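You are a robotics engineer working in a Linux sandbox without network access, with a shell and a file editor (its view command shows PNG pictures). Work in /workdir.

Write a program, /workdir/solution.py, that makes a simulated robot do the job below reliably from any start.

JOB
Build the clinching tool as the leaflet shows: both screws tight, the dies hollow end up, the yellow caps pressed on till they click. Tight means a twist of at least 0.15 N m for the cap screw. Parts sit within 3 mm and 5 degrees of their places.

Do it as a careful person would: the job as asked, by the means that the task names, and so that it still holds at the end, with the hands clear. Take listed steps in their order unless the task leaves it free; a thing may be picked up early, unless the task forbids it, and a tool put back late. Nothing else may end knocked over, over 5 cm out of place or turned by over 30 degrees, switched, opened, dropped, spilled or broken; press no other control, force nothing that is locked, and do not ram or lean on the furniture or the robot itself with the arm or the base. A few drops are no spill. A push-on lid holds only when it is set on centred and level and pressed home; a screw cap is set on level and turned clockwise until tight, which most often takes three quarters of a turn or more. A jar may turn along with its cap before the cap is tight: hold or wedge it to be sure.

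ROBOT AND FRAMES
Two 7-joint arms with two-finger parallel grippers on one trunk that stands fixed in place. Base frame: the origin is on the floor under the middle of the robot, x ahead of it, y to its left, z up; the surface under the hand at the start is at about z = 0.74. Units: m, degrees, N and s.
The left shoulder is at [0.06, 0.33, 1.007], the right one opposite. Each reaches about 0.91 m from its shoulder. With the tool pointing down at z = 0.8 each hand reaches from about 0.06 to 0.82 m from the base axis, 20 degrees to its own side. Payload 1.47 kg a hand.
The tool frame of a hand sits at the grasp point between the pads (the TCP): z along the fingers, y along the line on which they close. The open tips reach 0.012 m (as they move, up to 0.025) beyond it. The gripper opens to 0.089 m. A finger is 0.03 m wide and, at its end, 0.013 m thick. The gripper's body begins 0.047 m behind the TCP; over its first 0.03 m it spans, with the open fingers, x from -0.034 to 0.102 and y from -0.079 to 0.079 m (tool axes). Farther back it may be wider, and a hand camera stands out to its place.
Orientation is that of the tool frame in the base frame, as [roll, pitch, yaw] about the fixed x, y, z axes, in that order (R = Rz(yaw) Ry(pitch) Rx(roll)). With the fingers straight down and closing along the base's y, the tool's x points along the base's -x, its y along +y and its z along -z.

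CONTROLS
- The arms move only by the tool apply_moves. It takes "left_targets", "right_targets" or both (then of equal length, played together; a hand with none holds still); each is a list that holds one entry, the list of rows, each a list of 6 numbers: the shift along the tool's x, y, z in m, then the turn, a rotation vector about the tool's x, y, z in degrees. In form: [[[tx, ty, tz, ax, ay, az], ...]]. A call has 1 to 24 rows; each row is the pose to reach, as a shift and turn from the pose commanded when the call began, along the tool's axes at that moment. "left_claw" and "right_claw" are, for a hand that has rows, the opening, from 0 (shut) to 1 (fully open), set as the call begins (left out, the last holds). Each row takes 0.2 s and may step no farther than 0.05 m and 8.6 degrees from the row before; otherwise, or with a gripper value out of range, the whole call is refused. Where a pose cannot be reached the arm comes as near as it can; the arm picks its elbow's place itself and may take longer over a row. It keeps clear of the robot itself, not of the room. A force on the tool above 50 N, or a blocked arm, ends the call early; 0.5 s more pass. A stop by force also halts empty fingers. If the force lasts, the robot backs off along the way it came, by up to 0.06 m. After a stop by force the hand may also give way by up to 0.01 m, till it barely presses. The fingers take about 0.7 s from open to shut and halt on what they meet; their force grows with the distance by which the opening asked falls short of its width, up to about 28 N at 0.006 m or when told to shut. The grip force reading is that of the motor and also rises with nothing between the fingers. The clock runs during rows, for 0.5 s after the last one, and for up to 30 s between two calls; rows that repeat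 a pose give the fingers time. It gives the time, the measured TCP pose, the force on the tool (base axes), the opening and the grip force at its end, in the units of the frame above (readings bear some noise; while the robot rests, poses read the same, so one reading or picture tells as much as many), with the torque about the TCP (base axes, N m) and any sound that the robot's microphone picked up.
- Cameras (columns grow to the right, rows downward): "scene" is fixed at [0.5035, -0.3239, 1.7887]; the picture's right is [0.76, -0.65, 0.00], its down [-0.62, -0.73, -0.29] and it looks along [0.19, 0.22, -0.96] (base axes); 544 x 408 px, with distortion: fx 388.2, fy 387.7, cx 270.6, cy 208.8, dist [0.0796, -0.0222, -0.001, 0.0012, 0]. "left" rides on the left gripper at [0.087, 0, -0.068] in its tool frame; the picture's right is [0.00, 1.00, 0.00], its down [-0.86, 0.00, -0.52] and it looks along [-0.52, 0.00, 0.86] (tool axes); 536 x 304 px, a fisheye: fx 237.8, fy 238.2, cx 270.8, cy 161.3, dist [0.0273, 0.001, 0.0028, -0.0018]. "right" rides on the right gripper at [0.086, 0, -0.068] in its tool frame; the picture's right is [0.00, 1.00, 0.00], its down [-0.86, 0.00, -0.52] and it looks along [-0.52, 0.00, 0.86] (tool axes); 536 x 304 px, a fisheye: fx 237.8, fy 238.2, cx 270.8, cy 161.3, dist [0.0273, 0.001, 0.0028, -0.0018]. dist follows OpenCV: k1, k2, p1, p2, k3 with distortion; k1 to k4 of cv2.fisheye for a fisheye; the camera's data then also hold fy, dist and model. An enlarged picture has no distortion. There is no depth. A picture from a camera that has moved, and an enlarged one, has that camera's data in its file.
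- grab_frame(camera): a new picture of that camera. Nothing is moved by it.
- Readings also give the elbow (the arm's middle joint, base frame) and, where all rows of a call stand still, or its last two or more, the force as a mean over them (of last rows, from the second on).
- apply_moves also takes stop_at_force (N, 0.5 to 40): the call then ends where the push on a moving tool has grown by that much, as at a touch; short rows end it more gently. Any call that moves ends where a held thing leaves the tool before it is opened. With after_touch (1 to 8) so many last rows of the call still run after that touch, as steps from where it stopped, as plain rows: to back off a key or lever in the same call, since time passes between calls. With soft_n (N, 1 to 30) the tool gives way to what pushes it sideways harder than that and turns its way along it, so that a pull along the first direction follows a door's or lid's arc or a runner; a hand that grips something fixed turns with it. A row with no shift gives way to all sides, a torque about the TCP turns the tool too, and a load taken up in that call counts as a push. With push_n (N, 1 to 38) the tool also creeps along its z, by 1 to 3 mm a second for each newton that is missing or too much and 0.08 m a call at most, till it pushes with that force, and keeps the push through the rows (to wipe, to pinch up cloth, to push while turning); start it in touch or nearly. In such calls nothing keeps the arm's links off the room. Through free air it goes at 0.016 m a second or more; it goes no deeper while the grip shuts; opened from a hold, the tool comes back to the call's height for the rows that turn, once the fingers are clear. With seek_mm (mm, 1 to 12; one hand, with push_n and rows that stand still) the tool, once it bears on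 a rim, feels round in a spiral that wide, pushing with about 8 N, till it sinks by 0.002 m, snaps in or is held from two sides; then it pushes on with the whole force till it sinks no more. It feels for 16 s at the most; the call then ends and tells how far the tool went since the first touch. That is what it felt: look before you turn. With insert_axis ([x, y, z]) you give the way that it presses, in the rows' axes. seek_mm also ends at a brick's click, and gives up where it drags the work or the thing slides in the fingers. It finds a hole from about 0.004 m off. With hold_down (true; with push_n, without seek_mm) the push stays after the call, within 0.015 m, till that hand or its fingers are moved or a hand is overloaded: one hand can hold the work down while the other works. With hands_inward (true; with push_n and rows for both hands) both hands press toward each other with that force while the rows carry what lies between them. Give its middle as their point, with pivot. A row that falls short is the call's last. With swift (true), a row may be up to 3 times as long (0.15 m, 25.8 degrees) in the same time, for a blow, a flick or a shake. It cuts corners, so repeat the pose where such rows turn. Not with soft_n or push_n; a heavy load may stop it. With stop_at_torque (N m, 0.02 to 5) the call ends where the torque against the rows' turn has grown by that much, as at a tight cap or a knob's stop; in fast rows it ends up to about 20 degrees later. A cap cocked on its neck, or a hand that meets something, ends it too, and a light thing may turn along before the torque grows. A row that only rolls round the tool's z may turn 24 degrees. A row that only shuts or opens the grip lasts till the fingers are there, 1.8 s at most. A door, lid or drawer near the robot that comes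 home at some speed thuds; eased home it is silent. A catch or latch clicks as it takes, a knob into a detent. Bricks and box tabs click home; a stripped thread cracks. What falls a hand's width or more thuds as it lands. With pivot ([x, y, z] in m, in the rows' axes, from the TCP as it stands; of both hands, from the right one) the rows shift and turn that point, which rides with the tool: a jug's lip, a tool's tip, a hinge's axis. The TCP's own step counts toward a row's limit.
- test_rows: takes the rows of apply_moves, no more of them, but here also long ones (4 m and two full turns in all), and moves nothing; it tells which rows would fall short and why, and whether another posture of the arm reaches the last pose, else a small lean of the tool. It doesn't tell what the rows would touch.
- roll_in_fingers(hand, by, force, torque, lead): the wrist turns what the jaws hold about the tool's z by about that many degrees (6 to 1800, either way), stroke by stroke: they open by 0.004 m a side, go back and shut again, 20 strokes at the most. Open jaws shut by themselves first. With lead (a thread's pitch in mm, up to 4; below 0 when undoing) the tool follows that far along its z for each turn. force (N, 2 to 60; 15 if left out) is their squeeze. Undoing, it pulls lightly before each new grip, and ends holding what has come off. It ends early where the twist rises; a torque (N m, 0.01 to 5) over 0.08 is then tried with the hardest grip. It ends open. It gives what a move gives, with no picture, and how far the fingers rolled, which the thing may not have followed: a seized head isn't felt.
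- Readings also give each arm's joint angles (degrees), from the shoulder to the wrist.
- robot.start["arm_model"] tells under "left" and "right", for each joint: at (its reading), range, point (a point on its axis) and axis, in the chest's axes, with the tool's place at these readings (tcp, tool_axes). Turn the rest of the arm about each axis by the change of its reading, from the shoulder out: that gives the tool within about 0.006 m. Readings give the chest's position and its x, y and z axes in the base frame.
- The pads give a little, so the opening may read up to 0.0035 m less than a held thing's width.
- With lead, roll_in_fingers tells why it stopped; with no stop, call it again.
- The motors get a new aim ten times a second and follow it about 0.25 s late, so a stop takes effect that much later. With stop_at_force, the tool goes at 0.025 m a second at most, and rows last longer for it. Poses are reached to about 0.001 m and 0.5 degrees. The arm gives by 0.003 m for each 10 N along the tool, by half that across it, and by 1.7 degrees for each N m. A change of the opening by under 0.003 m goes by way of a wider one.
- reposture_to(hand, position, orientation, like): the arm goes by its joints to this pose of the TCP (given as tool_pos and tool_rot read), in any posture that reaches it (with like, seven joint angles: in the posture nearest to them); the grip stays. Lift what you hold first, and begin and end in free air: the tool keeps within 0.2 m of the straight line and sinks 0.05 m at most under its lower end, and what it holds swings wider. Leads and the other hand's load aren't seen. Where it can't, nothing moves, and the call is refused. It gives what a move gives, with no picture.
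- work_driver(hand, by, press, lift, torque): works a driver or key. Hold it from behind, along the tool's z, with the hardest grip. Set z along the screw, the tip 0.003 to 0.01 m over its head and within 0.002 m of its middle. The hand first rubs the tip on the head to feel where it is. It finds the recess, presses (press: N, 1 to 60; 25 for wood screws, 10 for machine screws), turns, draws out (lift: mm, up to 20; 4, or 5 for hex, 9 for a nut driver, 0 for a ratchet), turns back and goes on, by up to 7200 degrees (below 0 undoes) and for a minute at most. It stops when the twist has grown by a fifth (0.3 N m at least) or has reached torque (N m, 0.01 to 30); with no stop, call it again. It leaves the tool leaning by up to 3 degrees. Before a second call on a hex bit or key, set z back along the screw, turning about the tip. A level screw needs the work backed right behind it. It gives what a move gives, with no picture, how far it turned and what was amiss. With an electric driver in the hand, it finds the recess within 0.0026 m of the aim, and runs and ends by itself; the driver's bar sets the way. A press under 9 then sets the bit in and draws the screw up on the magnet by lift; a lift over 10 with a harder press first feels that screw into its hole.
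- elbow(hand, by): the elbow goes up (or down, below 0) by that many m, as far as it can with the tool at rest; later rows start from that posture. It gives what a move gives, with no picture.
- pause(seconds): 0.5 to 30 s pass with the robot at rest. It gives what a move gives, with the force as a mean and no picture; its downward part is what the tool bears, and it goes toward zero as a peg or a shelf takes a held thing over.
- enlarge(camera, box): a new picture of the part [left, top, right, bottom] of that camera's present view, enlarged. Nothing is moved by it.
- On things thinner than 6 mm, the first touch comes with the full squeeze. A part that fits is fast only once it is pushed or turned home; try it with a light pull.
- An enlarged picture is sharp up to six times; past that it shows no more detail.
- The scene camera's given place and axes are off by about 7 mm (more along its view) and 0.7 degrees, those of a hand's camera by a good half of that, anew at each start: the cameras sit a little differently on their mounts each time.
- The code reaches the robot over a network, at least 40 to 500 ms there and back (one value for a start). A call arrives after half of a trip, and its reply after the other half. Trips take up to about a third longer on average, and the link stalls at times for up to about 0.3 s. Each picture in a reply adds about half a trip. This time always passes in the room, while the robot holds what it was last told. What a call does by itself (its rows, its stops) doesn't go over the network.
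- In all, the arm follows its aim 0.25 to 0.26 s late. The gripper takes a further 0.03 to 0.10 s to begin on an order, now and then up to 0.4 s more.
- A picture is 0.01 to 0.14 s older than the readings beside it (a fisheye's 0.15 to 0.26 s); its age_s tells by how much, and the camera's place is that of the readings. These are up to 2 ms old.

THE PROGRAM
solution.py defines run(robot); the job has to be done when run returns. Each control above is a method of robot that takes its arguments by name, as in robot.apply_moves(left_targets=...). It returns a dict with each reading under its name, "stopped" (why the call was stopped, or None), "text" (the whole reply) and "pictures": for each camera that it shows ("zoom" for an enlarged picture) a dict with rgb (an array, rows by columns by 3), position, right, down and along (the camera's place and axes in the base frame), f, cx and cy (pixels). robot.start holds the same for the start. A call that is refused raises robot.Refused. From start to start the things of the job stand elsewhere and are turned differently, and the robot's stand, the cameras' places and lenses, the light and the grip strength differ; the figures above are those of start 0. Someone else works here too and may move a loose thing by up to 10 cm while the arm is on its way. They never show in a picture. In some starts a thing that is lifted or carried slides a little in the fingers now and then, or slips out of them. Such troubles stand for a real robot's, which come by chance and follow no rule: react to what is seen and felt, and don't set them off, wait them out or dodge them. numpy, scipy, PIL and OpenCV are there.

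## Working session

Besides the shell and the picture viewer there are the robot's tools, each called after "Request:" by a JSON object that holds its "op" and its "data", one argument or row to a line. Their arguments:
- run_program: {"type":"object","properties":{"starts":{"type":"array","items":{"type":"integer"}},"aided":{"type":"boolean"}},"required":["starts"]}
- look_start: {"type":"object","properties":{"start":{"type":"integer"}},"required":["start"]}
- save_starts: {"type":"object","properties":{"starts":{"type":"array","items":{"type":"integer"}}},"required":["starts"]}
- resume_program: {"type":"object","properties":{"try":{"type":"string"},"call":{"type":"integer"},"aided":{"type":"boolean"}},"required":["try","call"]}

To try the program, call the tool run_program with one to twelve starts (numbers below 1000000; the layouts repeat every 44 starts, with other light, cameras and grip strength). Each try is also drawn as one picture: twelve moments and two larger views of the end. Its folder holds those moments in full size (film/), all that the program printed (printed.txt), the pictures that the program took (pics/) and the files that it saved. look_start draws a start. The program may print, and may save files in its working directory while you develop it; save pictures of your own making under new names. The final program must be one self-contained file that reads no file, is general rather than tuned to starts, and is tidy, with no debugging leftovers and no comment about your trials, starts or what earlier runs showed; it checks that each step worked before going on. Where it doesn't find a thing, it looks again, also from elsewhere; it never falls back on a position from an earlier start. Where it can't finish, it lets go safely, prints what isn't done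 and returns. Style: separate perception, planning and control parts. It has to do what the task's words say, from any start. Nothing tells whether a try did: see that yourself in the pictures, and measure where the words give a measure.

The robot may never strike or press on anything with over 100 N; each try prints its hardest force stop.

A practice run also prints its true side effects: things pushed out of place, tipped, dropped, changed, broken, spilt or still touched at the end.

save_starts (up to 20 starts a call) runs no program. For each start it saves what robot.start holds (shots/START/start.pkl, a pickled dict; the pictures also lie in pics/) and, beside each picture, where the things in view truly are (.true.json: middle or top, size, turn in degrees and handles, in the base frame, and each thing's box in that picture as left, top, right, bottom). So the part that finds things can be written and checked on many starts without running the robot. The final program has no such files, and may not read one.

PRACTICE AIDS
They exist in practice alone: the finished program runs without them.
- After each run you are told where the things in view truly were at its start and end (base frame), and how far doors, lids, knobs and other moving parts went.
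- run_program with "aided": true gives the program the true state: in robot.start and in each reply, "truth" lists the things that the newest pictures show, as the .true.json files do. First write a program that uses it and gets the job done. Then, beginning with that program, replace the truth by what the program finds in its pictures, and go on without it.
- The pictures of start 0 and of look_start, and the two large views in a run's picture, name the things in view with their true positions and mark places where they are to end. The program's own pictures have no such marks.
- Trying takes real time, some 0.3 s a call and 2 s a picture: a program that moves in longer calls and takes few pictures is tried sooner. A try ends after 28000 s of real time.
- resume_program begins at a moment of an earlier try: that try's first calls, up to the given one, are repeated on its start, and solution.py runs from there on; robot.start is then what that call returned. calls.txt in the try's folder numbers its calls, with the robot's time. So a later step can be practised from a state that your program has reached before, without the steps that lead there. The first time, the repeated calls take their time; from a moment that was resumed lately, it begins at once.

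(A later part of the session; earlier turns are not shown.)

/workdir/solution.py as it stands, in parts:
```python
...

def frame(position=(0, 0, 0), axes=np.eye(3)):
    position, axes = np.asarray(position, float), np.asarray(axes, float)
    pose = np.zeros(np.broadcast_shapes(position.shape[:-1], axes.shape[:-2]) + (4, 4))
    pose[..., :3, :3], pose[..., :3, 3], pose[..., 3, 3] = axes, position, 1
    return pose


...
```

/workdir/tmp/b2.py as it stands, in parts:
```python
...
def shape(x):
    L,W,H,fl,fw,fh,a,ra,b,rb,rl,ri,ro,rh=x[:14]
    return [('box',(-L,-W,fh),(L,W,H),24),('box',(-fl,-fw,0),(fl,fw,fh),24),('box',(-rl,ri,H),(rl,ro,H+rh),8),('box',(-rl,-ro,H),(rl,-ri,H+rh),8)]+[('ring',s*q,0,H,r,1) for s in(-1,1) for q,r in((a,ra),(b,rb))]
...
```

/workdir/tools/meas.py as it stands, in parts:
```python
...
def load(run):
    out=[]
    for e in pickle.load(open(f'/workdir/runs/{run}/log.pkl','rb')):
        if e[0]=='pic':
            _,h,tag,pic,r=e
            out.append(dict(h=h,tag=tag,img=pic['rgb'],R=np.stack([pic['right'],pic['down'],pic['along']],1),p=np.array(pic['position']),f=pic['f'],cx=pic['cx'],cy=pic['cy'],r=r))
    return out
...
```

View /workdir/tmp/v42.png

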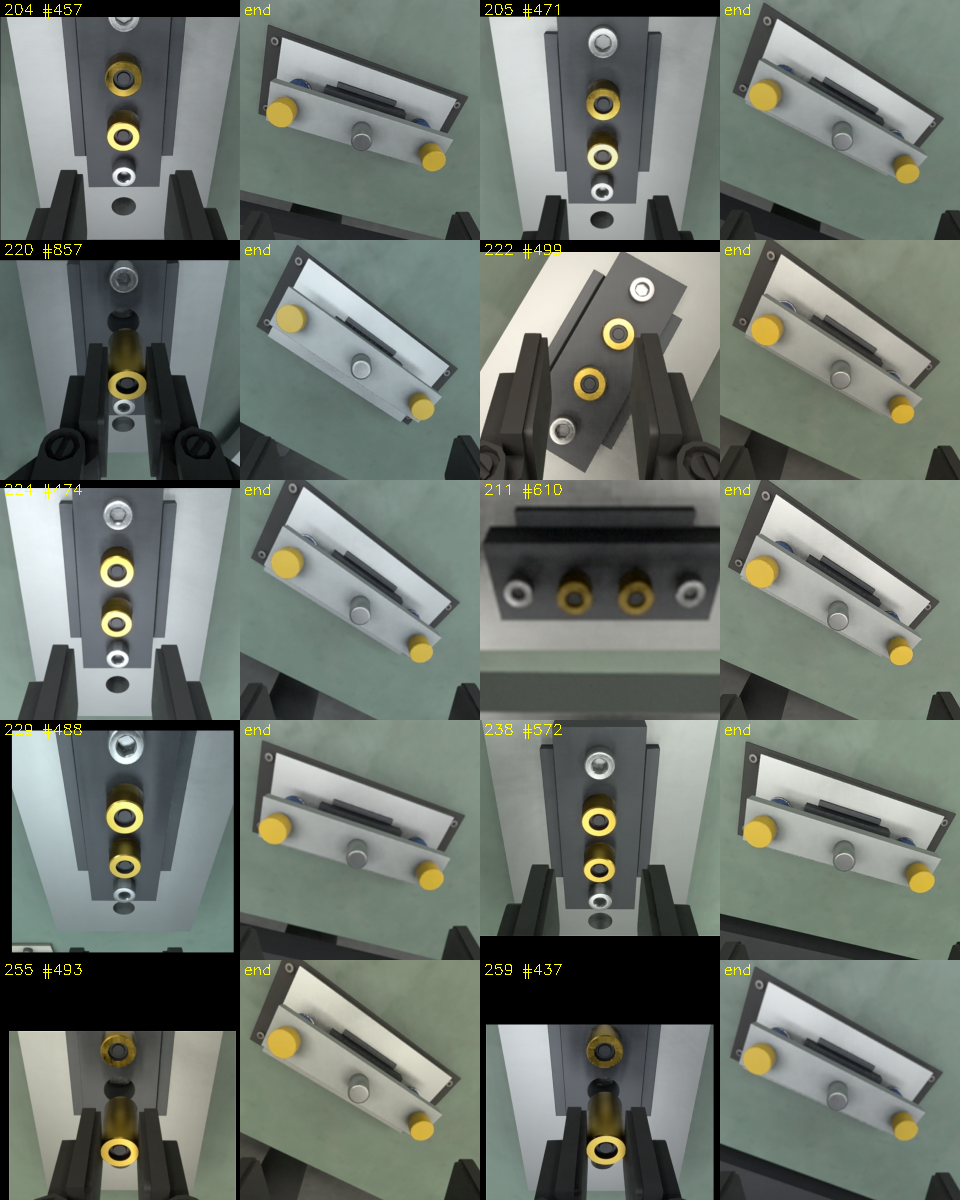

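View /workdir/runs/042_start220/film.png

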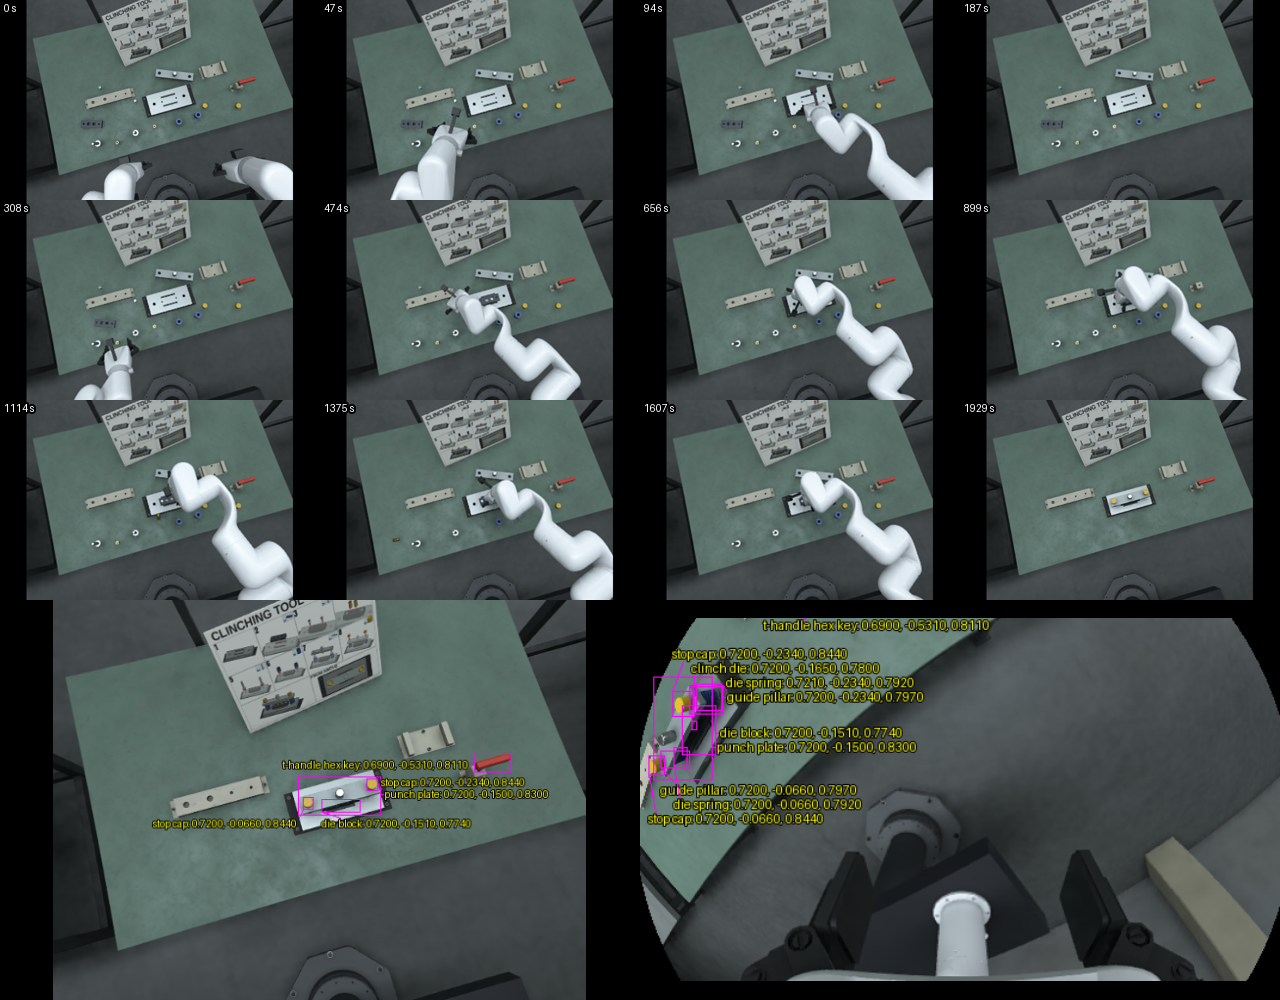

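```bash
cd /workdir && cat > tmp/look220.py <<'EOF'
import glob,json,cv2,numpy as np,sys
def proj(j,P):
    q=(np.atleast_2d(P)-j['position'])@np.array([j['right'],j['down'],j['along']]).T
    return q[:,:2]/q[:,2:]*j['f']+[j['cx'],j['cy']],q[:,2]
ims=[]
for s,x,y,a,b in ((220,.72,-.15,858,935),(255,.62,.05,494,520),(259,.42,.05,438,465)):
    n=0
    for f in sorted(glob.glob(f'runs/042_start{s}/pics/*_zoom.json'),key=lambda f:int(f.split('/')[-1].split('_')[0])):
        k=int(f.split('/')[-1].split('_')[0])
        if not a<=k<=b: continue
        j=json.load(open(f))
        if np.linalg.norm(np.subtract(j['position'],[x,y,.79]))>.25: continue
        im=cv2.imread(f[:-4]+'png'); u,z=proj(j,[x,y,.79]); u=u[0]
        if z[0]<0 or not(0<u[0]<im.shape[1] and 0<u[1]<im.shape[0]): continue
        sc=100/(.05*j['f']/z[0]); M=np.array([[sc,0,100-u[0]*sc],[0,sc,100-u[1]*sc]])
        o=np.uint8(255*(cv2.warpAffine(im,M,(200,200),flags=cv2.INTER_AREA)/255.)**.7); cv2.putText(o,f'{s} #{k}',(3,14),0,.5,(0,255,255),1); ims.append(o)
ims=ims[:30]
while len(ims)%6: ims.append(ims[0]*0)
cv2.imwrite('tmp/v220.png',np.vstack([np.hstack(ims[i:i+6]) for i in range(0,len(ims),6)]))
EOF
python3 tmp/look220.py; md5sum solution.py tmp/final_041.py runs/042_start220/solution.py runs/041_start200/solution.py; grep -n -i "click" solution.py; sed -n 2355,2420p solution.py; sed -n 2500,2549p solution.py
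```

```text
181534e22d395822f52f4149caeccb8f  solution.py
181534e22d395822f52f4149caeccb8f  tmp/final_041.py
181534e22d395822f52f4149caeccb8f  runs/042_start220/solution.py
181534e22d395822f52f4149caeccb8f  runs/041_start200/solution.py
433:    clicks: bool = False
445:    Step(CAP, both(PILLAR_X), 0.094, 0.015, 14, clicks=True))
2218:            if short < leeway and (not step.clicks or self.click(arm)):
2226:    def click(arm):
2227:        """Presses the load on until it clicks. If nothing is heard, a light pull tells whether it is fast."""
        self.tight = {}             # the twist that each tightened screw has borne
        self.tasks = [("look over the bench", self.take_stock), ("find all the parts", self.find_parts)]
        for step in STEPS:
            self.tasks += [(f"fit {step.kind.name} {n + 1} of {len(step.xs)}", partial(self.fit, step, x))
                           for n, x in enumerate(step.xs)]
            if step.kind is SCREW:
                self.tasks += [("run the screws down", self.run_screws_down),
                               ("tighten the screws", self.tighten_screws),
                               ("put the key back", self.return_key)]
        self.tasks.append(("check the finished tool", self.check))

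    def do(self):
        while self.tasks:
            name, task = self.tasks[0]
            for tries_left in range(11, -1, -1):
                try:
                    task()
                    break
                except MISHAPS as trouble:
                    print(f"Trying to {name}: {trouble}.")
                    self.recover(trouble)
                    if not tries_left:
                        raise
            self.tasks.pop(0)
            for reach in self.reaches:
                reach.refused.clear()

    def recover(self, trouble):
        """Empties the hands and notes what a mishap has changed."""
        if isinstance(trouble, Lost):
            self.eyes.forget(trouble.thing)
        elif self.bench and self.eyes.active:
            for thing in self.bench.things:
                thing.doubtful |= thing.loose and np.linalg.norm(thing.centre - origin(self.eyes.active.tool)) < 0.12
        for arm in self.arms:
            if arm.load:
                self.empty(arm)
        if not isinstance(trouble, Lost):
            self.withdraw()

    def empty(self, arm):
        ways = [self.holster] if arm.load.kind is KEY else []
        for way in self.hands.lift_clear, *ways, self.hands.put_aside, self.hands.put_down_here:
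            try:
                if arm.load:
                    way(arm)
            except Lost as loss:
                self.eyes.forget(loss.thing)
            except MISHAPS as trouble:
                print(f"Putting a thing down: {trouble}.")

    def withdraw(self):
        """Takes the hands clear of the bench."""
        for arm in self.arms * 2:
            try:
                self.eyes.park(arm)
            except Trouble as trouble:
                print(f"Withdrawing: {trouble}.")

    def take_stock(self):
        self.eyes.take_stock()
        self.bench, self.hands = self.eyes.bench, Hands(self.eyes)
        self.screwing = Screwing(self.hands)

    def find_parts(self):
        holder, key = self.eyes.find(HOLDER)[0], self.bench.all(KEY)[0]

    def run_screws_down(self):
        for screw in self.bench.all(SCREW):
            self.screwing.run_down(screw, self.eyes.base.pose[2, 3] + BLOCK_TOP)

    def tighten_screws(self):
        self.return_key()       # only from there can it be taken by its handle
        key, screws = self.eyes.find(KEY)[0], [screw for screw in self.bench.all(SCREW) if screw not in self.tight]
        heads = [mapped(screw.pose, SCREW_LENGTH * UP) for screw in screws]
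        move = self.hands.take(key, partial(plan_key, self.reaches, self.bench, key, heads))
        self.key_seat = aligned_twin(key, self.key_seat)
        for screw in screws:
            self.tight[screw] = self.screwing.tighten(self.arms[move.arm], screw)

    def holster(self, arm):
        key = arm.load
        self.hands.insert(arm, self.key_seat, KEY_RETURN)
        key.pose = self.key_seat
        key.doubtful = not self.bench.track(key, [arm.look(key.hull)])

    def return_key(self):
        """Makes sure that the key stands in its holder."""
        for _ in range(4):
            for arm in self.arms:
                if arm.load:
                    self.holster(arm)
            key = self.eyes.find(KEY)[0]
            if rows_needed(key.pose, aligned_twin(key, self.key_seat), 0.008, 20) < 1:
                return
            _, self.key_seat = self.fetch(KEY, self.key_seat, KEY_RETURN.slack)
        raise Trouble("the key does not stay in its holder")

    def check(self):
        """A last look at the parts that close the tool. They hold all the others in."""
        views = self.eyes.views_round(self.eyes.base.hull + 0.06 * UP, 0.27, 3)
        for thing in self.bench.all(PLATE) + self.bench.all(CAP):
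            seen = self.bench.find_on_seat(thing.kind, thing.pose, views, thing)
            if not seen or rows_needed(seen.pose, thing.pose, 0.003, 5) > 1:
                raise Trouble(f"a {thing.kind.name} is not clearly in its place")


def run(robot):
    job = Job(robot)
    try:
        job.do()
        print(f"The clinching tool is built, with both screws at {min(job.tight.values()):.2f} N m or more.")
    except (*MISHAPS, Missing) as trouble:
        print(f"Stopped: {trouble}. Not done: {', '.join(name for name, _ in job.tasks)}.")
    finally:
        job.withdraw()
```

View /workdir/tmp/v220.png

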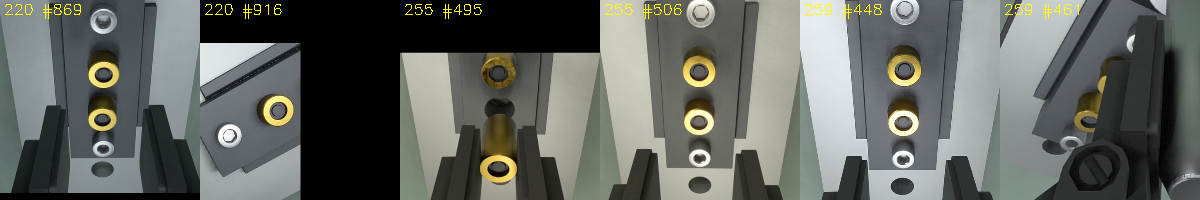

